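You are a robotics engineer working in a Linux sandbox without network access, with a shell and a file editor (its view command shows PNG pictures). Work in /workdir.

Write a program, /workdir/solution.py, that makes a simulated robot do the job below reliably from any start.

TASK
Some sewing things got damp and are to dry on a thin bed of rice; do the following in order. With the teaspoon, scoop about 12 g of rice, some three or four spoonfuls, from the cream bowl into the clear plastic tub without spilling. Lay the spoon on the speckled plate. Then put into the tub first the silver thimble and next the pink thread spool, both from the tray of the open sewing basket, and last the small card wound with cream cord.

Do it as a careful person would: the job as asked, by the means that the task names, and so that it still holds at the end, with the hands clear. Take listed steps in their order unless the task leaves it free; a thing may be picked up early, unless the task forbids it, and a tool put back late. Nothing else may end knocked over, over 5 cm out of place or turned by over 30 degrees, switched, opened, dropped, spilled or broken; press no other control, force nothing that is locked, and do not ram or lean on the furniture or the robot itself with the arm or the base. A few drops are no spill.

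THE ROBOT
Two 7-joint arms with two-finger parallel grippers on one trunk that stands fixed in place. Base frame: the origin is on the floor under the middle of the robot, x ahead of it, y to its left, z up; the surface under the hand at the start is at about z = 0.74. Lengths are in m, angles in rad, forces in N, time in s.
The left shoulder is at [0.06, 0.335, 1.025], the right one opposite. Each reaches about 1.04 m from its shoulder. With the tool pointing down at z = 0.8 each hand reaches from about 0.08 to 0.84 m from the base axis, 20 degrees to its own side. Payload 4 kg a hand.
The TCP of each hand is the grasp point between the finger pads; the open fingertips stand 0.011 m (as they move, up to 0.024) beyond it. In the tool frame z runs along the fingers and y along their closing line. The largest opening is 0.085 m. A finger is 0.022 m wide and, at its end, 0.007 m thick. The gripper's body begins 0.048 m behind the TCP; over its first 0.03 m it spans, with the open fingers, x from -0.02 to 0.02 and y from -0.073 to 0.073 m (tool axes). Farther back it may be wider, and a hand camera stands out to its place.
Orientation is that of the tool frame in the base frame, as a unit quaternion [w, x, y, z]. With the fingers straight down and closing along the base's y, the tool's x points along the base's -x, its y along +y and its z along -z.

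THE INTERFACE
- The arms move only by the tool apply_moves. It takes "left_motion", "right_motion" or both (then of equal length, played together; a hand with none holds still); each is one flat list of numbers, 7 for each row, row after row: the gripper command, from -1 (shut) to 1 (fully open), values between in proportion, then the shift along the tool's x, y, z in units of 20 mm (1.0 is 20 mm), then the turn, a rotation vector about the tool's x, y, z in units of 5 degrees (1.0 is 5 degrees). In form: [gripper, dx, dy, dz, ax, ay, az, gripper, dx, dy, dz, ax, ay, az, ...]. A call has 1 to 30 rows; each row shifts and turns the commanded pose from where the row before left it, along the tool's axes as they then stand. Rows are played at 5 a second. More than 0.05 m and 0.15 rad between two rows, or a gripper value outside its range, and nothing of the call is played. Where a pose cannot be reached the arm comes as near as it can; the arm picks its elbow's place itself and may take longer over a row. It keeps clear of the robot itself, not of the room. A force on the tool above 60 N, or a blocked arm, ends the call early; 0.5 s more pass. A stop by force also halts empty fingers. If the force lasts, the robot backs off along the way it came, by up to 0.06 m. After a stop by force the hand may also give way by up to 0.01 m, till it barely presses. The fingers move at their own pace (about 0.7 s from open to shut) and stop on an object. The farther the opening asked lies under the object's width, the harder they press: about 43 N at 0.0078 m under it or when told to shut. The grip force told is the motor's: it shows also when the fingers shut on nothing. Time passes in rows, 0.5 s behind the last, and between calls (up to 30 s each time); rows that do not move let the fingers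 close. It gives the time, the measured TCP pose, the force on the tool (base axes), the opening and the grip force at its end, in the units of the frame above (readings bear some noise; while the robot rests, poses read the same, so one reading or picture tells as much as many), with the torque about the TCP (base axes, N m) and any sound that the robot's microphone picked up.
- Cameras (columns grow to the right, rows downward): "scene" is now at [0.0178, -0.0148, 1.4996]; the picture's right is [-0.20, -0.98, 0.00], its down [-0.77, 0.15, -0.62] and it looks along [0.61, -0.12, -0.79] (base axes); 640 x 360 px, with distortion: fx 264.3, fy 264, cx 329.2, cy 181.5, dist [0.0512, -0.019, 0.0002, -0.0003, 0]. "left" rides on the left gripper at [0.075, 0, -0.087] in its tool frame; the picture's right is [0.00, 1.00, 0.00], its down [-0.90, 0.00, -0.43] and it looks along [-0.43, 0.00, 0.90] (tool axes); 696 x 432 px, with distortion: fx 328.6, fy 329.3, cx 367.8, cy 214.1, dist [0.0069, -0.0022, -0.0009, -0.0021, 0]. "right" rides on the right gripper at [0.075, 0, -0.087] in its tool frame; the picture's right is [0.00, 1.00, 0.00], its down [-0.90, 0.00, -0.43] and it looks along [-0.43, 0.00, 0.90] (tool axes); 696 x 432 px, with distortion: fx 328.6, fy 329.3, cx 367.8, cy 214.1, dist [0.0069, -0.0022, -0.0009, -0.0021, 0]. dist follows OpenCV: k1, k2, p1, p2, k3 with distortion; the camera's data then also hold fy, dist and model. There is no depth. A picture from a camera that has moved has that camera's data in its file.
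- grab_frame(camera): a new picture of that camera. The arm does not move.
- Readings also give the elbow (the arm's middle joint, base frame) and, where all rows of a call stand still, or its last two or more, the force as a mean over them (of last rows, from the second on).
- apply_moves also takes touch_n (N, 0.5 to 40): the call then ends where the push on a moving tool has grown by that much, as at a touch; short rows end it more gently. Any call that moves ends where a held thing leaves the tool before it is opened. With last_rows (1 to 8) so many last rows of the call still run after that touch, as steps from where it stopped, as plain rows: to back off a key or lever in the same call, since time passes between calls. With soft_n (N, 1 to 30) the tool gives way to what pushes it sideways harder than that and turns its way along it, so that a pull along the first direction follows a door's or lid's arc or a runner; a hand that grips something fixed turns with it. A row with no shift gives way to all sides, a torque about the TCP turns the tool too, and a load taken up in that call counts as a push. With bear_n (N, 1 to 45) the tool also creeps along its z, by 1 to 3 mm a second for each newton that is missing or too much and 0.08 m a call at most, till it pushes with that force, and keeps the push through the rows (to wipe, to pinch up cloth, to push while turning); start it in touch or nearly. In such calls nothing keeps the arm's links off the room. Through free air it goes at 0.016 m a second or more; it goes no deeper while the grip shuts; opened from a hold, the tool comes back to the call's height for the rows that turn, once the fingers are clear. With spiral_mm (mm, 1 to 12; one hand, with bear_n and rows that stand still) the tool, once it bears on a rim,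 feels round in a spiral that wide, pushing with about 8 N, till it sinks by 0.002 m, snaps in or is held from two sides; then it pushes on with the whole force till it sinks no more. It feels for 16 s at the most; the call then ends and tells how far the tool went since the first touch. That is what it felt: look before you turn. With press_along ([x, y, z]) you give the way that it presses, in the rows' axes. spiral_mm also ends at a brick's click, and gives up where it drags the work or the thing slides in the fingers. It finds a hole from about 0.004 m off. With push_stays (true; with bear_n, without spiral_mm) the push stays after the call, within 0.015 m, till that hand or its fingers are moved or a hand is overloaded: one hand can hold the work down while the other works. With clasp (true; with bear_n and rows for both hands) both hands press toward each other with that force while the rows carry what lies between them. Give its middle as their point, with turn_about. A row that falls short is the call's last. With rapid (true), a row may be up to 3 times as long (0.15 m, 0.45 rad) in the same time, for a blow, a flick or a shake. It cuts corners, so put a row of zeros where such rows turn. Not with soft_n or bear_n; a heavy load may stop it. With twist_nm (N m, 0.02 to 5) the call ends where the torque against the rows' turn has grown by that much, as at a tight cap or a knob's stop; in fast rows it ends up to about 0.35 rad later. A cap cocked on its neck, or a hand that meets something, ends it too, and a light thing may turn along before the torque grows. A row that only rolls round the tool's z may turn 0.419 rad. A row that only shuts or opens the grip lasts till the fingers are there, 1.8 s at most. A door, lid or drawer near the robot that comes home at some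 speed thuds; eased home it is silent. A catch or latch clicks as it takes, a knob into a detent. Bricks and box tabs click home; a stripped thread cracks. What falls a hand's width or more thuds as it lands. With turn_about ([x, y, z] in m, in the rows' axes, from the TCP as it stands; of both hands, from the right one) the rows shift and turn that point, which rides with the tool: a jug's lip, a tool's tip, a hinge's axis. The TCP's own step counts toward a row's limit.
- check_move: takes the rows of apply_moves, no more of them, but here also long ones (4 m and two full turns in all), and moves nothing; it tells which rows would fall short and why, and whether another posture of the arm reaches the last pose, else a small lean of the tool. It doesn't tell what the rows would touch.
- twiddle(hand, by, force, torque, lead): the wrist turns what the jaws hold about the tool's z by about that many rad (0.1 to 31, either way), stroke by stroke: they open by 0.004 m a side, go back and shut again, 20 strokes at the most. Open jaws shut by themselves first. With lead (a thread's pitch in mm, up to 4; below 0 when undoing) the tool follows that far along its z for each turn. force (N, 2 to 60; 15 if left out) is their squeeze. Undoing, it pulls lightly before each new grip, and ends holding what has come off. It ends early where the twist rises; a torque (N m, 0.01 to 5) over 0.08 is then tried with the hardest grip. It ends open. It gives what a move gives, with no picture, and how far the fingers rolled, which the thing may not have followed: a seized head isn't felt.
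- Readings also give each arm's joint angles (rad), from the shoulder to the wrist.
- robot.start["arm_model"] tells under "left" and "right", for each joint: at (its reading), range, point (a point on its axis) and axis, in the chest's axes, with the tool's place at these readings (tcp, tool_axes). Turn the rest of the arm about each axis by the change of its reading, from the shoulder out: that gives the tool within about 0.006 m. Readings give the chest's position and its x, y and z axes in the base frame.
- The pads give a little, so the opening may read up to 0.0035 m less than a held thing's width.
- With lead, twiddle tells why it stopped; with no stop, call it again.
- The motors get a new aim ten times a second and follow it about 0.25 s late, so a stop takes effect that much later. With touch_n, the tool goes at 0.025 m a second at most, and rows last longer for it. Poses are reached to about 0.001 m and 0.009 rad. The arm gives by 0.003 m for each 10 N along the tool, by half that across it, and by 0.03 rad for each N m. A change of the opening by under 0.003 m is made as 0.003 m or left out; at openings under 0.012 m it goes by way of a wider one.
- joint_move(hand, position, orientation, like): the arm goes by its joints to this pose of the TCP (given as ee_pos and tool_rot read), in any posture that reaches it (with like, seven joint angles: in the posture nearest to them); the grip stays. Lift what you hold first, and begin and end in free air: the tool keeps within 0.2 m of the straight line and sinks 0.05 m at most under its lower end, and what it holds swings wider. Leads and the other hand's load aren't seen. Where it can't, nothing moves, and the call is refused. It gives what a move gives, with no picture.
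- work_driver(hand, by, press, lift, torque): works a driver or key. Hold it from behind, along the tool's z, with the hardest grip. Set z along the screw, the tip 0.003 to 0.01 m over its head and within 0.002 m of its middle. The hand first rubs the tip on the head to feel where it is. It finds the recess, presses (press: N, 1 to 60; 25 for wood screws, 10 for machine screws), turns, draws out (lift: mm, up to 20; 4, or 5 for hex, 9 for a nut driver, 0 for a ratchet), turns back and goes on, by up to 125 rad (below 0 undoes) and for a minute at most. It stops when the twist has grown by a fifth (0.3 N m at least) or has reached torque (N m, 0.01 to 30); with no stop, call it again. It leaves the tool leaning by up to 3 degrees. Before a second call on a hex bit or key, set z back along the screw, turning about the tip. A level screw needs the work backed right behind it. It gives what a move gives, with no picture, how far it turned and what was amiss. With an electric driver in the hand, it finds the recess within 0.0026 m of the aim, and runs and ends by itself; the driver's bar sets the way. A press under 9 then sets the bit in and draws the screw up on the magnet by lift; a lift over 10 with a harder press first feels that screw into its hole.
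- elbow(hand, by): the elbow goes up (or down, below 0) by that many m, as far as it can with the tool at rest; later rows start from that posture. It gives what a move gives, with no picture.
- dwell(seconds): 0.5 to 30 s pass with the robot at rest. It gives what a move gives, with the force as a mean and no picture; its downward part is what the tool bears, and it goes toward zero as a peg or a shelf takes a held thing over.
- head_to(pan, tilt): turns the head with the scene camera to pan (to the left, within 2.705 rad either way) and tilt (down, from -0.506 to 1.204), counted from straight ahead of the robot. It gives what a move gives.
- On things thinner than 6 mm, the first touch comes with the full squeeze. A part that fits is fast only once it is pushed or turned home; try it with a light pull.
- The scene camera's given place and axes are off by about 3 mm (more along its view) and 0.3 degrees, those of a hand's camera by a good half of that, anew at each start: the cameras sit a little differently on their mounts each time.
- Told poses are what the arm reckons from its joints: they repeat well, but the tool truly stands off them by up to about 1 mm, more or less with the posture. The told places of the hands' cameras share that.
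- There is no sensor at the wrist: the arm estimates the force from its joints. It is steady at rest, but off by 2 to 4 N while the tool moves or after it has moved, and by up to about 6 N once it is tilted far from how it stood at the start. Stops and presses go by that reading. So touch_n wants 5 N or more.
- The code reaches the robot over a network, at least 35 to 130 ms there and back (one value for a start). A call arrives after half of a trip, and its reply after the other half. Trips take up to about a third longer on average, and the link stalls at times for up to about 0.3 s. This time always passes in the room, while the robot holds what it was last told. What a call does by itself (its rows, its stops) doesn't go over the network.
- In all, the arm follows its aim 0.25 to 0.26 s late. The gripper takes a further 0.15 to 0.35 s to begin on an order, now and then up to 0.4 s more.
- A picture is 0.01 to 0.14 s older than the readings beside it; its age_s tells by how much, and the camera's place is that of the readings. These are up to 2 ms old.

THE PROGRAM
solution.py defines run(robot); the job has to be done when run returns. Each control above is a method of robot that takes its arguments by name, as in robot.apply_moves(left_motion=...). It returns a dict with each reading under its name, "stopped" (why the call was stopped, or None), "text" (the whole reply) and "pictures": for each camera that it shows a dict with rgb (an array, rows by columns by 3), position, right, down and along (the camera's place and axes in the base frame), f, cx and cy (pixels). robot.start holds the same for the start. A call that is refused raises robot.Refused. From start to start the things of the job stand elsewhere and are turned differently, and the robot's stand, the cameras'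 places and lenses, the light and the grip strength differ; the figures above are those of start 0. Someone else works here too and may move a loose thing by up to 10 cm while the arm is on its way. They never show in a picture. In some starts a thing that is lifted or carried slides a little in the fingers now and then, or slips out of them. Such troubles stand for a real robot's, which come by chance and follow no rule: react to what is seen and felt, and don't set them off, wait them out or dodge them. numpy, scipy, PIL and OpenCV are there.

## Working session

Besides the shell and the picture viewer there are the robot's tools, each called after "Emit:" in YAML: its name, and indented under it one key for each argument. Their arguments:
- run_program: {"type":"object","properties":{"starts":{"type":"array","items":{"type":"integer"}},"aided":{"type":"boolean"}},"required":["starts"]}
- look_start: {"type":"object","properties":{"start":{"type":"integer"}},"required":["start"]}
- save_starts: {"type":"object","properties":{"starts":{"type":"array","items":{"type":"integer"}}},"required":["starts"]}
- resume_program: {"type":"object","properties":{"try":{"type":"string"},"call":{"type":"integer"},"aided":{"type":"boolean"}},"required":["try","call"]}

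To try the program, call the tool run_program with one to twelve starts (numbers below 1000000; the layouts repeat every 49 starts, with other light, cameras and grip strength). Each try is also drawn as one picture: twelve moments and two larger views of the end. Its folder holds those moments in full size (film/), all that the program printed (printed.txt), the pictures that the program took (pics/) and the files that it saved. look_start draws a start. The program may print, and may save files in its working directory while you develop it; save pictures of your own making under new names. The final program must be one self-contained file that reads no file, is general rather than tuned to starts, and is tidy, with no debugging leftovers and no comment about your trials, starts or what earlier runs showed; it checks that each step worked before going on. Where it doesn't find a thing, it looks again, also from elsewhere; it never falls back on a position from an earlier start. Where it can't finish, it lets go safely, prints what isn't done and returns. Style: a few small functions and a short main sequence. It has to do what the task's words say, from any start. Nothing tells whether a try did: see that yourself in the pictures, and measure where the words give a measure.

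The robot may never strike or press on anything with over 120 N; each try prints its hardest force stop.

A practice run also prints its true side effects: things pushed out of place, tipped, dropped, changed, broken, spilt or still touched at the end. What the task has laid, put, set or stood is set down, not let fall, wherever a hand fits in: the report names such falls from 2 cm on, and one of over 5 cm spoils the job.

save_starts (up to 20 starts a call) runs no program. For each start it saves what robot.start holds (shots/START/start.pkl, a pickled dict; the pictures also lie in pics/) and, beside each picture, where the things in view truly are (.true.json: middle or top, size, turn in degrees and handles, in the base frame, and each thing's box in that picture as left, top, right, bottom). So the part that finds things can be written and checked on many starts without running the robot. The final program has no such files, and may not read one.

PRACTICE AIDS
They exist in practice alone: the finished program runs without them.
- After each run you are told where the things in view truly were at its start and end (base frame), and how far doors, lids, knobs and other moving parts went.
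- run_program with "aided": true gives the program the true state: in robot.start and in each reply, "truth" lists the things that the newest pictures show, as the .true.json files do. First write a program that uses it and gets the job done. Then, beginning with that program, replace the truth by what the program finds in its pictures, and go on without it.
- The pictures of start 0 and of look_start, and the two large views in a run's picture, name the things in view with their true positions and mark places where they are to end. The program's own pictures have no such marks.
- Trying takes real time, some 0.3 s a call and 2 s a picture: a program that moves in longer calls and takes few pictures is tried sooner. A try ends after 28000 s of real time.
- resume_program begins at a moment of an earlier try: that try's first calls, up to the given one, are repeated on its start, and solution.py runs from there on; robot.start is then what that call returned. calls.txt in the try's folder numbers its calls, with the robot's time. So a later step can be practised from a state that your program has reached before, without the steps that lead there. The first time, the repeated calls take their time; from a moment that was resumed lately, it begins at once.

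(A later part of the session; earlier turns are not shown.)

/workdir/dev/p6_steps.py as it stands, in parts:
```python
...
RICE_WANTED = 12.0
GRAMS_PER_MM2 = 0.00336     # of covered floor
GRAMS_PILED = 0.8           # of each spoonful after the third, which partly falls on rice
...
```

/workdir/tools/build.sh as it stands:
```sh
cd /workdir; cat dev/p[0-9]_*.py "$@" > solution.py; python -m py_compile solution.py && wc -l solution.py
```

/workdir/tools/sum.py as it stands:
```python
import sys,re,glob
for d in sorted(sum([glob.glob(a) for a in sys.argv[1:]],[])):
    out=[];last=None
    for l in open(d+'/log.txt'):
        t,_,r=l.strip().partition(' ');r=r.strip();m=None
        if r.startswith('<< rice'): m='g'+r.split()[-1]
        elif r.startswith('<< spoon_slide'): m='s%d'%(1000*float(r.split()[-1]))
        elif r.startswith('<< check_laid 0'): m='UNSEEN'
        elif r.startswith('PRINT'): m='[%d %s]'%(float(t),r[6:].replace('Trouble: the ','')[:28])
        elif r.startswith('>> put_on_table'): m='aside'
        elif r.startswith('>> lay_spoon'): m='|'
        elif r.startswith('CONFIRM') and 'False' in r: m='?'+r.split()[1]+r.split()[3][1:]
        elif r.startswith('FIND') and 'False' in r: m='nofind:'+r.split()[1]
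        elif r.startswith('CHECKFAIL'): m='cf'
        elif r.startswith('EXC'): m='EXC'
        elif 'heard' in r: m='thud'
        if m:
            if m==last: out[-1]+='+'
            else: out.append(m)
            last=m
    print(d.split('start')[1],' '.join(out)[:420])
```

```bash
cd /workdir && sed -i 's/^GRAMS_PER_MM2 = 0.00336     #/GRAMS_PER_MM2 = 0.0032      #/' dev/p6_steps.py && grep -n "GRAMS_PER_MM2 =" dev/p6_steps.py && sh tools/build.sh dev/hook.py
```

```text
210:GRAMS_PER_MM2 = 0.0032      # of covered floor
1163 solution.py
```

Emit:
run_program:
  starts: [98]
  aided: true

```text
start 98: the program ran to its end; ended at 436 s after 308 calls; force stops 0; side effects: none; picture: runs/055_start98/film.png
truly, at the start (base frame, m): teaspoon middle [0.359, -0.006, 0.747], turned -86.0 degrees; cereal bowl middle [0.59, -0.2, 0.774], turned 90.0 degrees; notions tub middle [0.77, -0.18, 0.765], turned 90.0 degrees; plate middle [0.38, -0.452, 0.753], turned 84.0 degrees; thread spool middle [0.785, 0.35, 0.825], turned 90.0 degrees; card of piping cord middle [0.432, 0.009, 0.755], turned 17.0 degrees; drinking glass middle [0.405, -0.178, 0.814], turned 90.0 degrees; starch can cap middle [0.498, 0.342, 0.864], turned 100.0 degrees; steam iron middle [0.66, 0.169, 0.863], turned -81.0 degrees; starch can middle [0.498, 0.342, 0.803], turned 100.0 degrees; steam iron cord middle [0.428, 0.272, 0.749]; thread spool middle [0.65, 0.275, 0.825], turned 90.0 degrees; thread spool middle [0.605, 0.362, 0.825], turned 90.0 degrees; notions tray middle [0.69, 0.319, 0.821], turned 90.0 degrees; steam iron plug middle [0.33, 0.507, 0.875], turned 0.0 degrees; sewing basket middle [0.69, 0.319, 0.784], turned 90.0 degrees
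truly, at the end (base frame, m): teaspoon middle [0.38, -0.448, 0.755], turned -90.0 degrees; cereal bowl middle [0.59, -0.2, 0.774], turned 90.0 degrees; notions tub middle [0.768, -0.173, 0.765], turned 92.0 degrees; plate middle [0.38, -0.451, 0.753], turned 84.0 degrees; thimble middle [0.744, -0.133, 0.756], turned 85.0 degrees; thread spool middle [0.788, -0.139, 0.761], turned 72.0 degrees; card of piping cord middle [0.768, -0.19, 0.764], turned 0.0 degrees; sewing basket lid middle [0.69, 0.461, 0.914], turned to 108.0 degrees (shut 0.0, open 108.0); starch can cap middle [0.498, 0.342, 0.864], turned 100.0 degrees; thread spool middle [0.605, 0.362, 0.825], turned 90.0 degrees; thread spool middle [0.65, 0.275, 0.825], turned 90.0 degrees; notions tray middle [0.69, 0.319, 0.821], turned 90.0 degrees; drinking glass middle [0.405, -0.178, 0.814], turned 90.0 degrees; starch can middle [0.498, 0.342, 0.803], turned 100.0 degrees; steam iron middle [0.66, 0.169, 0.863], turned -81.0 degrees; elastic roll middle [0.765, 0.272, 0.824], turned 90.0 degrees
truly, parts that move: sewing basket lid turns from 0 (shut) to 108 (open) degrees: 108 at the start, 108 to 108 on the way, 108 at the end; steam iron heat dial turns from 0 (shut) to 270 (open) degrees: 0 at the start, 0 to 0 on the way, 0 at the end; basket handle turns from -116 (shut) to 116 (open) degrees: 116 at the start, 116 to 116 on the way, 116 at the end
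```

Emit:
run_program:
  starts: [100,101,103,104,106,108,110,114,115,117,118,120]
  aided: true

```text
start 100: the program ran to its end; ended at 733 s after 619 calls; force stops 0; side effects: drawer teaspoon on the floor; drawer teaspoon was dropped, not set down; picture: runs/056_start100/film.png
truly, at the start (base frame, m): teaspoon middle [0.358, -0.073, 0.747], turned 65.0 degrees; cereal bowl middle [0.64, -0.2, 0.774], turned 90.0 degrees; notions tub middle [0.82, -0.18, 0.765], turned 90.0 degrees; plate middle [0.404, -0.519, 0.753], turned -86.0 degrees; thread spool middle [0.835, 0.35, 0.825], turned 90.0 degrees; card of piping cord middle [0.563, -0.016, 0.755], turned -70.0 degrees; drinking glass middle [0.455, -0.178, 0.814], turned 90.0 degrees; starch can cap middle [0.548, 0.342, 0.864], turned 100.0 degrees; steam iron cord middle [0.478, 0.272, 0.749]; steam iron middle [0.71, 0.169, 0.863], turned -81.0 degrees; starch can middle [0.548, 0.342, 0.803], turned 100.0 degrees; thread spool middle [0.7, 0.275, 0.825], turned 90.0 degrees; thread spool middle [0.655, 0.362, 0.825], turned 90.0 degrees; steam iron plug middle [0.38, 0.507, 0.875], turned 0.0 degrees; notions tray middle [0.74, 0.319, 0.821], turned 90.0 degrees
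truly, at the end (base frame, m): cereal bowl middle [0.64, -0.2, 0.774], turned 90.0 degrees; notions tub middle [0.82, -0.18, 0.765], turned 90.0 degrees; plate middle [0.404, -0.519, 0.753], turned -86.0 degrees; thimble middle [0.775, 0.375, 0.82], turned 90.0 degrees; thread spool middle [0.835, 0.35, 0.825], turned 90.0 degrees; card of piping cord middle [0.563, -0.016, 0.755], turned -70.0 degrees; starch can cap middle [0.548, 0.342, 0.864], turned 100.0 degrees; sewing basket lid middle [0.74, 0.461, 0.914], turned to 108.0 degrees (shut 0.0, open 108.0); thread spool middle [0.655, 0.362, 0.825], turned 90.0 degrees; drinking glass middle [0.455, -0.178, 0.814], turned 90.0 degrees; thread spool middle [0.7, 0.275, 0.825], turned 90.0 degrees; starch can middle [0.548, 0.342, 0.803], turned 100.0 degrees; notions tray middle [0.74, 0.319, 0.821], turned 90.0 degrees; steam iron middle [0.71, 0.169, 0.863], turned -81.0 degrees; steam iron heat dial middle [0.713, 0.169, 0.828], turned to 0.0 degrees (shut 0.0, open 270.0); steam iron plug middle [0.38, 0.507, 0.875], turned 0.0 degrees
truly, parts that move: sewing basket lid turns from 0 (shut) to 108 (open) degrees: 108 at the start, 108 to 108 on the way, 108 at the end; steam iron heat dial turns from 0 (shut) to 270 (open) degrees: 0 at the start, 0 to 0 on the way, 0 at the end

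start 101: the program ran to its end; ended at 441 s after 282 calls; force stops 0; side effects: none; picture: runs/056_start101/film.png
truly, at the start (base frame, m): teaspoon middle [0.34, -0.069, 0.747], turned 17.0 degrees; cereal bowl middle [0.59, -0.2, 0.774], turned 90.0 degrees; notions tub middle [0.77, -0.18, 0.765], turned 90.0 degrees; plate middle [0.38, -0.468, 0.753], turned -31.0 degrees; thimble middle [0.725, 0.375, 0.82], turned 90.0 degrees; thread spool middle [0.785, 0.35, 0.825], turned 90.0 degrees; card of piping cord middle [0.482, 0.0, 0.755], turned 166.0 degrees; starch can cap middle [0.498, 0.342, 0.864], turned 100.0 degrees; steam iron middle [0.66, 0.168, 0.863], turned -81.0 degrees; drinking glass middle [0.405, -0.178, 0.814], turned 90.0 degrees; thread spool middle [0.65, 0.275, 0.825], turned 90.0 degrees; starch can middle [0.498, 0.342, 0.803], turned 100.0 degrees; thread spool middle [0.605, 0.362, 0.825], turned 90.0 degrees; steam iron cord middle [0.428, 0.272, 0.749]; notions tray middle [0.69, 0.319, 0.821], turned 90.0 degrees; sewing basket lid middle [0.69, 0.46, 0.914], turned to 108.0 degrees (shut 0.0, open 108.0)
truly, at the end (base frame, m): teaspoon middle [0.38, -0.471, 0.754], turned -90.0 degrees; cereal bowl middle [0.59, -0.2, 0.774], turned 90.0 degrees; notions tub middle [0.766, -0.173, 0.765], turned 91.0 degrees; plate middle [0.38, -0.468, 0.753], turned -31.0 degrees; thimble middle [0.747, -0.133, 0.758], turned 84.0 degrees; thread spool middle [0.785, -0.138, 0.762], turned 71.0 degrees; card of piping cord middle [0.765, -0.185, 0.764], turned 177.0 degrees; sewing basket lid middle [0.69, 0.46, 0.914], turned to 108.0 degrees (shut 0.0, open 108.0); starch can cap middle [0.498, 0.342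, 0.864], turned 100.0 degrees; thread spool middle [0.605, 0.362, 0.825], turned 90.0 degrees; thread spool middle [0.65, 0.275, 0.825], turned 90.0 degrees; notions tray middle [0.69, 0.319, 0.821], turned 90.0 degrees; drinking glass middle [0.405, -0.178, 0.814], turned 90.0 degrees; starch can middle [0.498, 0.342, 0.803], turned 100.0 degrees; steam iron middle [0.66, 0.168, 0.863], turned -81.0 degrees; elastic roll middle [0.765, 0.272, 0.824], turned 90.0 degrees
truly, parts that move: sewing basket lid turns from 0 (shut) to 108 (open) degrees: 108 at the start, 108 to 108 on the way, 108 at the end; steam iron heat dial turns from 0 (shut) to 270 (open) degrees: 0 at the start, 0 to 0 on the way, 0 at the end; basket handle turns from -116 (shut) to 116 (open) degrees: 116 at the start, 116 to 116 on the way, 116 at the end

start 103: the program ran to its end; ended at 413 s after 283 calls; force stops 0; side effects: none; picture: runs/056_start103/film.png
truly, at the start (base frame, m): teaspoon middle [0.349, -0.142, 0.747], turned -70.0 degrees; cereal bowl middle [0.64, -0.2, 0.774], turned 90.0 degrees; notions tub middle [0.82, -0.18, 0.765], turned 90.0 degrees; plate middle [0.422, -0.459, 0.753], turned 107.0 degrees; thread spool middle [0.835, 0.35, 0.825], turned 90.0 degrees; card of piping cord middle [0.508, 0.032, 0.755], turned 169.0 degrees; drinking glass middle [0.455, -0.178, 0.814], turned 90.0 degrees; starch can cap middle [0.548, 0.342, 0.864], turned 100.0 degrees; steam iron middle [0.71, 0.169, 0.863], turned -81.0 degrees; steam iron cord middle [0.478, 0.272, 0.749]; starch can middle [0.548, 0.342, 0.803], turned 100.0 degrees; thread spool middle [0.7, 0.275, 0.825], turned 90.0 degrees; thread spool middle [0.655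, 0.362, 0.825], turned 90.0 degrees; steam iron plug middle [0.38, 0.507, 0.875], turned 0.0 degrees
truly, at the end (base frame, m): teaspoon middle [0.423, -0.461, 0.755], turned 90.0 degrees; cereal bowl middle [0.64, -0.2, 0.774], turned 90.0 degrees; notions tub middle [0.817, -0.176, 0.765], turned 92.0 degrees; plate middle [0.422, -0.459, 0.753], turned 107.0 degrees; thread spool middle [0.834, -0.143, 0.761], turned 109.0 degrees; card of piping cord middle [0.817, -0.191, 0.764], turned -177.0 degrees; starch can cap middle [0.548, 0.342, 0.864], turned 100.0 degrees; sewing basket lid middle [0.74, 0.461, 0.914], turned to 108.0 degrees (shut 0.0, open 108.0); thread spool middle [0.655, 0.362, 0.825], turned 90.0 degrees; drinking glass middle [0.455, -0.178, 0.814], turned 90.0 degrees; thread spool middle [0.7, 0.275, 0.825], turned 90.0 degrees; starch can middle [0.548, 0.342, 0.803], turned 100.0 degrees; notions tray middle [0.74, 0.319, 0.821], turned 90.0 degrees; steam iron middle [0.71, 0.169, 0.863], turned -81.0 degrees; steam iron plug middle [0.38, 0.507, 0.875], turned 0.0 degrees; sewing basket middle [0.74, 0.319, 0.784], turned 90.0 degrees
truly, parts that move: sewing basket lid turns from 0 (shut) to 108 (open) degrees: 108 at the start, 108 to 108 on the way, 108 at the end; steam iron heat dial turns from 0 (shut) to 270 (open) degrees: 0 at the start, 0 to 0 on the way, 0 at the end; basket handle turns from -116 (shut) to 116 (open) degrees: 116 at the start, 116 to 116 on the way, 116 at the end

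start 104: the program ran to its end; ended at 371 s after 269 calls; force stops 0; side effects: none; picture: runs/056_start104/film.png
truly, at the start (base frame, m): teaspoon middle [0.287, -0.047, 0.747], turned 109.0 degrees; cereal bowl middle [0.54, -0.2, 0.774], turned 90.0 degrees; notions tub middle [0.72, -0.18, 0.765], turned 90.0 degrees; plate middle [0.376, -0.399, 0.753], turned -90.0 degrees; thread spool middle [0.735, 0.35, 0.825], turned 90.0 degrees; card of piping cord middle [0.394, -0.022, 0.755], turned -34.0 degrees; starch can cap middle [0.448, 0.342, 0.864], turned 100.0 degrees; steam iron middle [0.61, 0.169, 0.863], turned -81.0 degrees; thread spool middle [0.6, 0.275, 0.825], turned 90.0 degrees; thread spool middle [0.555, 0.362, 0.825], turned 90.0 degrees; starch can middle [0.448, 0.342, 0.803], turned 100.0 degrees; notions tray middle [0.64, 0.319, 0.821], turned 90.0 degrees; drinking glass middle [0.355, -0.178, 0.814], turned 90.0 degrees; elastic roll middle [0.715, 0.272, 0.824], turned 90.0 degrees; steam iron cord middle [0.378, 0.272, 0.749]; sewing basket middle [0.64, 0.319, 0.784], turned 90.0 degrees
truly, at the end (base frame, m): teaspoon middle [0.377, -0.396, 0.753], turned 60.0 degrees; cereal bowl middle [0.54, -0.2, 0.774], turned 90.0 degrees; notions tub middle [0.716, -0.176, 0.765], turned 92.0 degrees; plate middle [0.376, -0.399, 0.753], turned -90.0 degrees; thimble middle [0.693, -0.14, 0.758], turned 100.0 degrees; thread spool middle [0.736, -0.143, 0.761], turned 108.0 degrees; card of piping cord middle [0.715, -0.19, 0.763], turned 2.0 degrees; sewing basket lid middle [0.64, 0.461, 0.914], turned to 108.0 degrees (shut 0.0, open 108.0); starch can cap middle [0.448, 0.342, 0.864], turned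 100.0 degrees; thread spool middle [0.555, 0.362, 0.825], turned 90.0 degrees; thread spool middle [0.6, 0.275, 0.825], turned 90.0 degrees; notions tray middle [0.64, 0.319, 0.821], turned 90.0 degrees; elastic roll middle [0.715, 0.272, 0.824], turned 90.0 degrees; steam iron middle [0.61, 0.169, 0.863], turned -81.0 degrees; sewing basket middle [0.64, 0.319, 0.784], turned 90.0 degrees; basket handle middle [0.64, 0.409, 0.772], turned to 116.0 degrees (shut -116.0, open 116.0)
truly, parts that move: sewing basket lid turns from 0 (shut) to 108 (open) degrees: 108 at the start, 108 to 108 on the way, 108 at the end; steam iron heat dial turns from 0 (shut) to 270 (open) degrees: 0 at the start, 0 to 0 on the way, 0 at the end; basket handle turns from -116 (shut) to 116 (open) degrees: 116 at the start, 116 to 116 on the way, 116 at the end

start 106: the program ran to its end; ended at 403 s after 269 calls; force stops 0; side effects: none; picture: runs/056_start106/film.png
truly, at the start (base frame, m): teaspoon middle [0.415, 0.053, 0.747], turned 11.0 degrees; cereal bowl middle [0.64, -0.15, 0.774], turned 90.0 degrees; notions tub middle [0.82, -0.13, 0.765], turned 90.0 degrees; plate middle [0.441, -0.44, 0.753], turned 28.0 degrees; thimble middle [0.775, 0.425, 0.82], turned 90.0 degrees; thread spool middle [0.835, 0.4, 0.825], turned 90.0 degrees; card of piping cord middle [0.563, -0.02, 0.755], turned -9.0 degrees; drinking glass middle [0.455, -0.128, 0.814], turned 90.0 degrees; starch can cap middle [0.548, 0.392, 0.864], turned 100.0 degrees; steam iron middle [0.71, 0.219, 0.863], turned -81.0 degrees; thread spool middle [0.7, 0.325, 0.825], turned 90.0 degrees; starch can middle [0.548, 0.392, 0.803], turned 100.0 degrees; steam iron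 cord middle [0.478, 0.322, 0.749]; thread spool middle [0.655, 0.412, 0.825], turned 90.0 degrees; notions tray middle [0.74, 0.369, 0.821], turned 90.0 degrees; sewing basket middle [0.74, 0.369, 0.784], turned 90.0 degrees
truly, at the end (base frame, m): teaspoon middle [0.441, -0.439, 0.754], turned 90.0 degrees; cereal bowl middle [0.64, -0.15, 0.774], turned 90.0 degrees; notions tub middle [0.814, -0.12, 0.765], turned 93.0 degrees; plate middle [0.441, -0.44, 0.753], turned 28.0 degrees; thread spool middle [0.831, -0.085, 0.761], turned 113.0 degrees; card of piping cord middle [0.816, -0.132, 0.763], turned 4.0 degrees; starch can cap middle [0.548, 0.392, 0.864], turned 100.0 degrees; sewing basket lid middle [0.74, 0.511, 0.914], turned to 108.0 degrees (shut 0.0, open 108.0); thread spool middle [0.655, 0.412, 0.825], turned 90.0 degrees; thread spool middle [0.7, 0.325, 0.825], turned 90.0 degrees; steam iron middle [0.71, 0.219, 0.863], turned -81.0 degrees; starch can middle [0.548, 0.392, 0.803], turned 100.0 degrees; notions tray middle [0.74, 0.369, 0.821], turned 90.0 degrees; drinking glass middle [0.455, -0.128, 0.814], turned 90.0 degrees; elastic roll middle [0.815, 0.322, 0.824], turned 90.0 degrees; sewing basket middle [0.74, 0.369, 0.784], turned 90.0 degrees
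truly, parts that move: sewing basket lid turns from 0 (shut) to 108 (open) degrees: 108 at the start, 108 to 108 on the way, 108 at the end; steam iron heat dial turns from 0 (shut) to 270 (open) degrees: 0 at the start, 0 to 0 on the way, 0 at the end; basket handle turns from -116 (shut) to 116 (open) degrees: 116 at the start, 116 to 116 on the way, 116 at the end

start 108: the program ran to its end; ended at 446 s after 304 calls; force stops 0; side effects: none; picture: runs/056_start108/film.png
truly, at the start (base frame, m): teaspoon middle [0.475, -0.023, 0.747], turned -98.0 degrees; cereal bowl middle [0.64, -0.2, 0.774], turned 90.0 degrees; notions tub middle [0.82, -0.18, 0.765], turned 90.0 degrees; plate middle [0.451, -0.432, 0.753], turned 170.0 degrees; thimble middle [0.775, 0.375, 0.82], turned 90.0 degrees; thread spool middle [0.835, 0.35, 0.825], turned 90.0 degrees; card of piping cord middle [0.548, 0.042, 0.755], turned -168.0 degrees; drinking glass middle [0.455, -0.178, 0.814], turned 90.0 degrees; starch can cap middle [0.548, 0.342, 0.864], turned 100.0 degrees; steam iron middle [0.71, 0.169, 0.863], turned -81.0 degrees; steam iron cord middle [0.478, 0.272, 0.749]; starch can middle [0.548, 0.342, 0.803], turned 100.0 degrees; thread spool middle [0.7, 0.275, 0.825], turned 90.0 degrees; thread spool middle [0.655, 0.362, 0.825], turned 90.0 degrees; steam iron plug middle [0.38, 0.507, 0.875], turned 0.0 degrees
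truly, at the end (base frame, m): teaspoon middle [0.453, -0.432, 0.754], turned -60.0 degrees; cereal bowl middle [0.64, -0.2, 0.774], turned 90.0 degrees; notions tub middle [0.815, -0.177, 0.765], turned 94.0 degrees; plate middle [0.451, -0.432, 0.753], turned 170.0 degrees; thread spool middle [0.832, -0.145, 0.761], turned 110.0 degrees; card of piping cord middle [0.815, -0.195, 0.764], turned -176.0 degrees; starch can cap middle [0.548, 0.342, 0.864], turned 100.0 degrees; sewing basket lid middle [0.74, 0.461, 0.914], turned to 108.0 degrees (shut 0.0, open 108.0); thread spool middle [0.655, 0.362, 0.825], turned 90.0 degrees; drinking glass middle [0.455, -0.178, 0.814], turned 90.0 degrees; thread spool middle [0.7, 0.275, 0.825], turned 90.0 degrees; starch can middle [0.548, 0.342, 0.803], turned 100.0 degrees; notions tray middle [0.74, 0.319, 0.821], turned 90.0 degrees; steam iron middle [0.71, 0.169, 0.863], turned -81.0 degrees; steam iron plug middle [0.38, 0.507, 0.875], turned 0.0 degrees; sewing basket middle [0.74, 0.319, 0.784], turned 90.0 degrees
truly, parts that move: sewing basket lid turns from 0 (shut) to 108 (open) degrees: 108 at the start, 108 to 108 on the way, 108 at the end; steam iron heat dial turns from 0 (shut) to 270 (open) degrees: 0 at the start, 0 to 0 on the way, 0 at the end; basket handle turns from -116 (shut) to 116 (open) degrees: 116 at the start, 116 to 116 on the way, 116 at the end

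start 110: the program ran to its end; ended at 431 s after 296 calls; force stops 0; side effects: none; picture: runs/056_start110/film.png
truly, at the start (base frame, m): teaspoon middle [0.456, -0.004, 0.747], turned -143.0 degrees; cereal bowl middle [0.64, -0.2, 0.774], turned 90.0 degrees; notions tub middle [0.82, -0.18, 0.765], turned 90.0 degrees; plate middle [0.403, -0.437, 0.753], turned 94.0 degrees; thread spool middle [0.835, 0.35, 0.825], turned 90.0 degrees; card of piping cord middle [0.6, 0.028, 0.755], turned 110.0 degrees; drinking glass middle [0.455, -0.178, 0.814], turned 90.0 degrees; starch can cap middle [0.548, 0.342, 0.864], turned 100.0 degrees; steam iron middle [0.71, 0.169, 0.863], turned -81.0 degrees; steam iron cord middle [0.478, 0.272, 0.749]; starch can middle [0.548, 0.342, 0.803], turned 100.0 degrees; thread spool middle [0.7, 0.275, 0.825], turned 90.0 degrees; thread spool middle [0.655, 0.362, 0.825], turned 90.0 degrees; steam iron plug middle [0.38, 0.507, 0.875], turned 0.0 degrees; notions tray middle [0.74, 0.319, 0.821], turned 90.0 degrees
truly, at the end (base frame, m): teaspoon middle [0.404, -0.434, 0.753], turned 90.0 degrees; cereal bowl middle [0.64, -0.2, 0.774], turned 90.0 degrees; notions tub middle [0.815, -0.168, 0.765], turned 94.0 degrees; plate middle [0.403, -0.437, 0.753], turned 94.0 degrees; thread spool middle [0.829, -0.133, 0.763], turned 111.0 degrees; card of piping cord middle [0.812, -0.179, 0.764], turned -176.0 degrees; starch can cap middle [0.548, 0.342, 0.864], turned 100.0 degrees; sewing basket lid middle [0.74, 0.461, 0.914], turned to 108.0 degrees (shut 0.0, open 108.0); thread spool middle [0.655, 0.362, 0.825], turned 90.0 degrees; drinking glass middle [0.455, -0.178, 0.814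], turned 90.0 degrees; thread spool middle [0.7, 0.275, 0.825], turned 90.0 degrees; starch can middle [0.548, 0.342, 0.803], turned 100.0 degrees; notions tray middle [0.74, 0.319, 0.821], turned 90.0 degrees; steam iron middle [0.71, 0.169, 0.863], turned -81.0 degrees; steam iron plug middle [0.38, 0.507, 0.875], turned 0.0 degrees; sewing basket middle [0.74, 0.319, 0.784], turned 90.0 degrees
truly, parts that move: sewing basket lid turns from 0 (shut) to 108 (open) degrees: 108 at the start, 108 to 108 on the way, 108 at the end; steam iron heat dial turns from 0 (shut) to 270 (open) degrees: 0 at the start, 0 to 0 on the way, 0 at the end; basket handle turns from -116 (shut) to 116 (open) degrees: 116 at the start, 116 to 116 on the way, 116 at the end

start 114: the program ran to its end; ended at 432 s after 309 calls; force stops 0; side effects: none; picture: runs/056_start114/film.png
truly, at the start (base frame, m): teaspoon middle [0.382, -0.063, 0.747], turned -40.0 degrees; cereal bowl middle [0.59, -0.2, 0.774], turned 90.0 degrees; notions tub middle [0.77, -0.18, 0.765], turned 90.0 degrees; plate middle [0.391, -0.482, 0.753], turned 40.0 degrees; thimble middle [0.725, 0.375, 0.82], turned 90.0 degrees; thread spool middle [0.785, 0.35, 0.825], turned 90.0 degrees; card of piping cord middle [0.43, 0.076, 0.755], turned 113.0 degrees; starch can cap middle [0.498, 0.342, 0.864], turned 100.0 degrees; drinking glass middle [0.405, -0.178, 0.814], turned 90.0 degrees; steam iron middle [0.66, 0.169, 0.863], turned -81.0 degrees; starch can middle [0.498, 0.342, 0.803], turned 100.0 degrees; thread spool middle [0.65, 0.275, 0.825], turned 90.0 degrees; steam iron cord middle [0.428, 0.272, 0.749]; thread spool middle [0.605, 0.362, 0.825], turned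 90.0 degrees; notions tray middle [0.69, 0.319, 0.821], turned 90.0 degrees; steam iron plug middle [0.33, 0.507, 0.875], turned 0.0 degrees
truly, at the end (base frame, m): teaspoon middle [0.39, -0.494, 0.757], turned 90.0 degrees; cereal bowl middle [0.59, -0.2, 0.774], turned 90.0 degrees; notions tub middle [0.765, -0.174, 0.765], turned 94.0 degrees; plate middle [0.391, -0.482, 0.753], turned 40.0 degrees; thimble middle [0.75, -0.129, 0.756], turned 97.0 degrees; thread spool middle [0.787, -0.142, 0.762], turned 154.0 degrees; card of piping cord middle [0.763, -0.189, 0.763], turned -176.0 degrees; sewing basket lid middle [0.69, 0.461, 0.914], turned to 108.0 degrees (shut 0.0, open 108.0); starch can cap middle [0.498, 0.342, 0.864], turned 100.0 degrees; thread spool middle [0.605, 0.362, 0.825], turned 90.0 degrees; thread spool middle [0.65, 0.275, 0.825], turned 90.0 degrees; notions tray middle [0.69, 0.319, 0.821], turned 90.0 degrees; drinking glass middle [0.405, -0.178, 0.814], turned 90.0 degrees; starch can middle [0.498, 0.342, 0.803], turned 100.0 degrees; steam iron middle [0.66, 0.169, 0.863], turned -81.0 degrees; elastic roll middle [0.765, 0.272, 0.824], turned 90.0 degrees
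truly, parts that move: sewing basket lid turns from 0 (shut) to 108 (open) degrees: 108 at the start, 108 to 108 on the way, 108 at the end; steam iron heat dial turns from 0 (shut) to 270 (open) degrees: 0 at the start, 0 to 0 on the way, 0 at the end; basket handle turns from -116 (shut) to 116 (open) degrees: 116 at the start, 116 to 116 on the way, 116 at the end

start 115: the program ran to its end; ended at 574 s after 410 calls; force stops 0; side effects: none; picture: runs/056_start115/film.png
truly, at the start (base frame, m): teaspoon middle [0.363, 0.03, 0.747], turned 16.0 degrees; cereal bowl middle [0.64, -0.2, 0.774], turned 90.0 degrees; notions tub middle [0.82, -0.18, 0.765], turned 90.0 degrees; plate middle [0.546, -0.557, 0.753], turned 167.0 degrees; thimble middle [0.775, 0.375, 0.82], turned 90.0 degrees; thread spool middle [0.835, 0.35, 0.825], turned 90.0 degrees; card of piping cord middle [0.567, -0.062, 0.755], turned -142.0 degrees; starch can cap middle [0.548, 0.342, 0.864], turned 100.0 degrees; drinking glass middle [0.455, -0.178, 0.814], turned 90.0 degrees; steam iron middle [0.71, 0.169, 0.863], turned -81.0 degrees; starch can middle [0.548, 0.342, 0.803], turned 100.0 degrees; thread spool middle [0.7, 0.275, 0.825], turned 90.0 degrees; steam iron cord middle [0.478, 0.272, 0.749]; thread spool middle [0.655, 0.362, 0.825], turned 90.0 degrees; steam iron plug middle [0.38, 0.507, 0.875], turned 0.0 degrees; notions tray middle [0.74, 0.319, 0.821], turned 90.0 degrees
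truly, at the end (base frame, m): teaspoon middle [0.546, -0.564, 0.756], turned 90.0 degrees; cereal bowl middle [0.64, -0.2, 0.774], turned 90.0 degrees; notions tub middle [0.819, -0.177, 0.765], turned 90.0 degrees; plate middle [0.546, -0.557, 0.753], turned 167.0 degrees; thread spool middle [0.84, -0.145, 0.762], turned 131.0 degrees; card of piping cord middle [0.82, -0.191, 0.764], turned -177.0 degrees; starch can cap middle [0.548, 0.342, 0.864], turned 100.0 degrees; sewing basket lid middle [0.74, 0.461, 0.914], turned to 108.0 degrees (shut 0.0, open 108.0); thread spool middle [0.655, 0.362, 0.825], turned 90.0 degrees; drinking glass middle [0.455, -0.178, 0.814], turned 90.0 degrees; thread spool middle [0.7, 0.275, 0.825], turned 90.0 degrees; starch can middle [0.548, 0.342, 0.803], turned 100.0 degrees; notions tray middle [0.74, 0.319, 0.821], turned 90.0 degrees; steam iron middle [0.71, 0.169, 0.863], turned -81.0 degrees; steam iron plug middle [0.38, 0.507, 0.875], turned 0.0 degrees; sewing basket middle [0.74, 0.319, 0.784], turned 90.0 degrees
truly, parts that move: sewing basket lid turns from 0 (shut) to 108 (open) degrees: 108 at the start, 108 to 108 on the way, 108 at the end; steam iron heat dial turns from 0 (shut) to 270 (open) degrees: 0 at the start, 0 to 0 on the way, 0 at the end; basket handle turns from -116 (shut) to 116 (open) degrees: 116 at the start, 116 to 116 on the way, 116 at the end

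start 117: the program ran to its end; ended at 441 s after 305 calls; force stops 0; side effects: none; picture: runs/056_start117/film.png
truly, at the start (base frame, m): teaspoon middle [0.346, -0.066, 0.747], turned 171.0 degrees; cereal bowl middle [0.59, -0.2, 0.774], turned 90.0 degrees; notions tub middle [0.77, -0.18, 0.765], turned 90.0 degrees; plate middle [0.362, -0.525, 0.753], turned -24.0 degrees; thimble middle [0.725, 0.375, 0.82], turned 90.0 degrees; thread spool middle [0.785, 0.35, 0.825], turned 90.0 degrees; card of piping cord middle [0.519, 0.045, 0.755], turned 34.0 degrees; starch can cap middle [0.498, 0.342, 0.864], turned 100.0 degrees; steam iron middle [0.66, 0.169, 0.863], turned -81.0 degrees; thread spool middle [0.65, 0.275, 0.825], turned 90.0 degrees; starch can middle [0.498, 0.342, 0.803], turned 100.0 degrees; thread spool middle [0.605, 0.362, 0.825], turned 90.0 degrees; steam iron cord middle [0.428, 0.272, 0.749]; drinking glass middle [0.405, -0.178, 0.814], turned 90.0 degrees; notions tray middle [0.69, 0.319, 0.821], turned 90.0 degrees; elastic roll middle [0.765, 0.272, 0.824], turned 90.0 degrees
truly, at the end (base frame, m): teaspoon middle [0.364, -0.526, 0.754], turned 30.0 degrees; cereal bowl middle [0.59, -0.2, 0.774], turned 90.0 degrees; notions tub middle [0.767, -0.172, 0.765], turned 92.0 degrees; plate middle [0.362, -0.525, 0.753], turned -24.0 degrees; thimble middle [0.742, -0.137, 0.757], turned 91.0 degrees; thread spool middle [0.79, -0.138, 0.762], turned 73.0 degrees; card of piping cord middle [0.764, -0.187, 0.764], turned 3.0 degrees; sewing basket lid middle [0.69, 0.461, 0.914], turned to 108.0 degrees (shut 0.0, open 108.0); starch can cap middle [0.498, 0.342, 0.864], turned 100.0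 degrees; thread spool middle [0.605, 0.362, 0.825], turned 90.0 degrees; thread spool middle [0.65, 0.275, 0.825], turned 90.0 degrees; notions tray middle [0.69, 0.319, 0.821], turned 90.0 degrees; drinking glass middle [0.405, -0.178, 0.814], turned 90.0 degrees; starch can middle [0.498, 0.342, 0.803], turned 100.0 degrees; steam iron middle [0.66, 0.169, 0.863], turned -81.0 degrees; elastic roll middle [0.765, 0.272, 0.824], turned 90.0 degrees
truly, parts that move: sewing basket lid turns from 0 (shut) to 108 (open) degrees: 108 at the start, 108 to 108 on the way, 108 at the end; steam iron heat dial turns from 0 (shut) to 270 (open) degrees: 0 at the start, 0 to 0 on the way, 0 at the end; basket handle turns from -116 (shut) to 116 (open) degrees: 116 at the start, 116 to 116 on the way, 116 at the end

start 118: the program ran to its end; ended at 480 s after 324 calls; force stops 0; side effects: none; picture: runs/056_start118/film.png
truly, at the start (base frame, m): teaspoon middle [0.356, -0.082, 0.747], turned 97.0 degrees; cereal bowl middle [0.64, -0.15, 0.774], turned 90.0 degrees; notions tub middle [0.82, -0.13, 0.765], turned 90.0 degrees; plate middle [0.413, -0.5, 0.753], turned -86.0 degrees; thimble middle [0.775, 0.425, 0.82], turned 90.0 degrees; thread spool middle [0.835, 0.4, 0.825], turned 90.0 degrees; card of piping cord middle [0.529, 0.102, 0.755], turned -156.0 degrees; drinking glass middle [0.455, -0.128, 0.814], turned 90.0 degrees; starch can cap middle [0.548, 0.392, 0.864], turned 100.0 degrees; steam iron middle [0.71, 0.219, 0.863], turned -81.0 degrees; steam iron cord middle [0.478, 0.322, 0.749]; starch can middle [0.548, 0.392, 0.803], turned 100.0 degrees; thread spool middle [0.7, 0.325, 0.825], turned 90.0 degrees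; thread spool middle [0.655, 0.412, 0.825], turned 90.0 degrees; steam iron plug middle [0.38, 0.557, 0.875], turned 0.0 degrees; notions tray middle [0.74, 0.369, 0.821], turned 90.0 degrees
truly, at the end (base frame, m): teaspoon middle [0.418, -0.501, 0.753], turned -90.0 degrees; cereal bowl middle [0.64, -0.15, 0.774], turned 90.0 degrees; notions tub middle [0.812, -0.123, 0.765], turned 92.0 degrees; plate middle [0.413, -0.5, 0.753], turned -86.0 degrees; thread spool middle [0.83, -0.086, 0.761], turned 104.0 degrees; card of piping cord middle [0.809, -0.126, 0.769], turned 176.0 degrees; starch can cap middle [0.548, 0.392, 0.864], turned 100.0 degrees; sewing basket lid middle [0.74, 0.511, 0.914], turned to 108.0 degrees (shut 0.0, open 108.0); thread spool middle [0.655, 0.412, 0.825], turned 90.0 degrees; thread spool middle [0.7, 0.325, 0.825], turned 90.0 degrees; steam iron middle [0.71, 0.219, 0.863], turned -81.0 degrees; starch can middle [0.548, 0.392, 0.803], turned 100.0 degrees; notions tray middle [0.74, 0.369, 0.821], turned 90.0 degrees; drinking glass middle [0.455, -0.128, 0.814], turned 90.0 degrees; elastic roll middle [0.815, 0.322, 0.824], turned 90.0 degrees; sewing basket middle [0.74, 0.369, 0.784], turned 90.0 degrees
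truly, parts that move: sewing basket lid turns from 0 (shut) to 108 (open) degrees: 108 at the start, 108 to 108 on the way, 108 at the end; steam iron heat dial turns from 0 (shut) to 270 (open) degrees: 0 at the start, 0 to 0 on the way, 0 at the end; basket handle turns from -116 (shut) to 116 (open) degrees: 116 at the start, 116 to 116 on the way, 116 at the end

start 120: the program ran to its end; ended at 428 s after 292 calls; force stops 0; side effects: none; picture: runs/056_start120/film.png
truly, at the start (base frame, m): teaspoon middle [0.346, 0.074, 0.747], turned -11.0 degrees; cereal bowl middle [0.54, -0.15, 0.774], turned 90.0 degrees; notions tub middle [0.72, -0.13, 0.765], turned 90.0 degrees; plate middle [0.325, -0.465, 0.753], turned -96.0 degrees; thimble middle [0.675, 0.425, 0.82], turned 90.0 degrees; thread spool middle [0.735, 0.4, 0.825], turned 90.0 degrees; card of piping cord middle [0.5, 0.078, 0.755], turned 110.0 degrees; drinking glass middle [0.355, -0.128, 0.814], turned 90.0 degrees; steam iron middle [0.61, 0.219, 0.863], turned -81.0 degrees; starch can cap middle [0.448, 0.392, 0.864], turned 100.0 degrees; thread spool middle [0.6, 0.325, 0.825], turned 90.0 degrees; starch can middle [0.448, 0.392, 0.803], turned 100.0 degrees; steam iron cord middle [0.378, 0.322, 0.749]; thread spool middle [0.555, 0.412, 0.825], turned 90.0 degrees; notions tray middle [0.64, 0.369, 0.821], turned 90.0 degrees; sewing pin middle [0.689, 0.152, 0.763], turned -86.0 degrees
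truly, at the end (base frame, m): teaspoon middle [0.326, -0.464, 0.754], turned -120.0 degrees; cereal bowl middle [0.54, -0.15, 0.774], turned 90.0 degrees; notions tub middle [0.713, -0.122, 0.765], turned 91.0 degrees; plate middle [0.325, -0.465, 0.753], turned -96.0 degrees; thimble middle [0.693, -0.087, 0.757], turned 81.0 degrees; thread spool middle [0.733, -0.089, 0.761], turned 70.0 degrees; card of piping cord middle [0.713, -0.137, 0.764], turned 179.0 degrees; sewing basket lid middle [0.64, 0.511, 0.914], turned to 108.0 degrees (shut 0.0, open 108.0); thread spool middle [0.6, 0.325, 0.825], turned 90.0 degrees; starch can cap middle [0.448, 0.392, 0.864], turned 100.0 degrees; thread spool middle [0.555, 0.412, 0.825], turned 90.0 degrees; notions tray middle [0.64, 0.369, 0.821], turned 90.0 degrees; steam iron middle [0.61, 0.219, 0.863], turned -81.0 degrees; elastic roll middle [0.715, 0.322, 0.824], turned 90.0 degrees; sewing basket middle [0.64, 0.369, 0.784], turned 90.0 degrees; starch can middle [0.448, 0.392, 0.803], turned 100.0 degrees
truly, parts that move: sewing basket lid turns from 0 (shut) to 108 (open) degrees: 108 at the start, 108 to 108 on the way, 108 at the end; steam iron heat dial turns from 0 (shut) to 270 (open) degrees: 0 at the start, 0 to 0 on the way, 0 at the end; basket handle turns from -116 (shut) to 116 (open) degrees: 116 at the start, 116 to 116 on the way, 116 at the end
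```

```bash
cd /workdir; python tools/sum.py 'runs/055*' 'runs/056*'; grep -h "<< mount" runs/055*/log.txt | head
```

```text
98 aside g4.9 s10 g9.4 s13 aside g12.2 | aside+
100 aside [95 spoon slipped out.] nofind:spoon+++++ [167 spoon is not to be seen.] nofind:spoon++ ?spoon.09 nofind:spoon++++ ?spoon.22 nofind:spoon++++++ [340 spoon is not to be seen.] ?spoon.04 nofind:spoon++++++ [396 spoon is not to be seen.] ?spoon.06 nofind:spoon++++++ [450 spoon is not to be seen.] ?spoon.06 nofind:spoon++++++ [506 spoon is not to be seen.] ?spoon.05 nofind:spoon++++++ [558 spoon is not to be seen.]
101 aside g5.3 s5 g9.0 s4 g10.9 s2 g13.4 | aside+
103 g4.1 s2 g7.2 s5 g9.5 s3 g10.3 | ?thimble.05 aside+
104 aside g5.6 s2 g9.2 s4 g11.6 | aside+
106 g5.3 s1 g8.6 s1 g10.2 s1 g11.0 | aside+
108 aside g5.1 s1 g8.5 s1 g10.2 s1 g12.2 | ?thimble.04 aside+
110 g6.0 s5 g11.0 s12 aside g12.2 | aside nofind:thimble [338 The thimble was set down, bu] aside
114 g5.4 s5 g10.4 s12 aside g11.5 | aside+ ?spool.06
115 g4.7 s9 g7.6 s17 aside ?spoon0.03 ?spoon.00+ aside g9.2 s4 g10.2 s15 aside+ g9.9 | aside+
117 aside g5.1 s2 g8.0 s1 g9.9 s1 g12.7 | cf ?thimble.08 ?thimble.09 aside+
118 aside g5.0 s1 g7.8 s3 g9.3 s4 g10.0 s5 g11.8 | aside+
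120 g4.8 s1 g8.8 s2 g10.2 s2 g12.1 | ?thimble.08 aside+
   8.5 << mount [-0.1  1.2  1.1]
  34.9 << mount [-2.4 -2.3  4.4]
```

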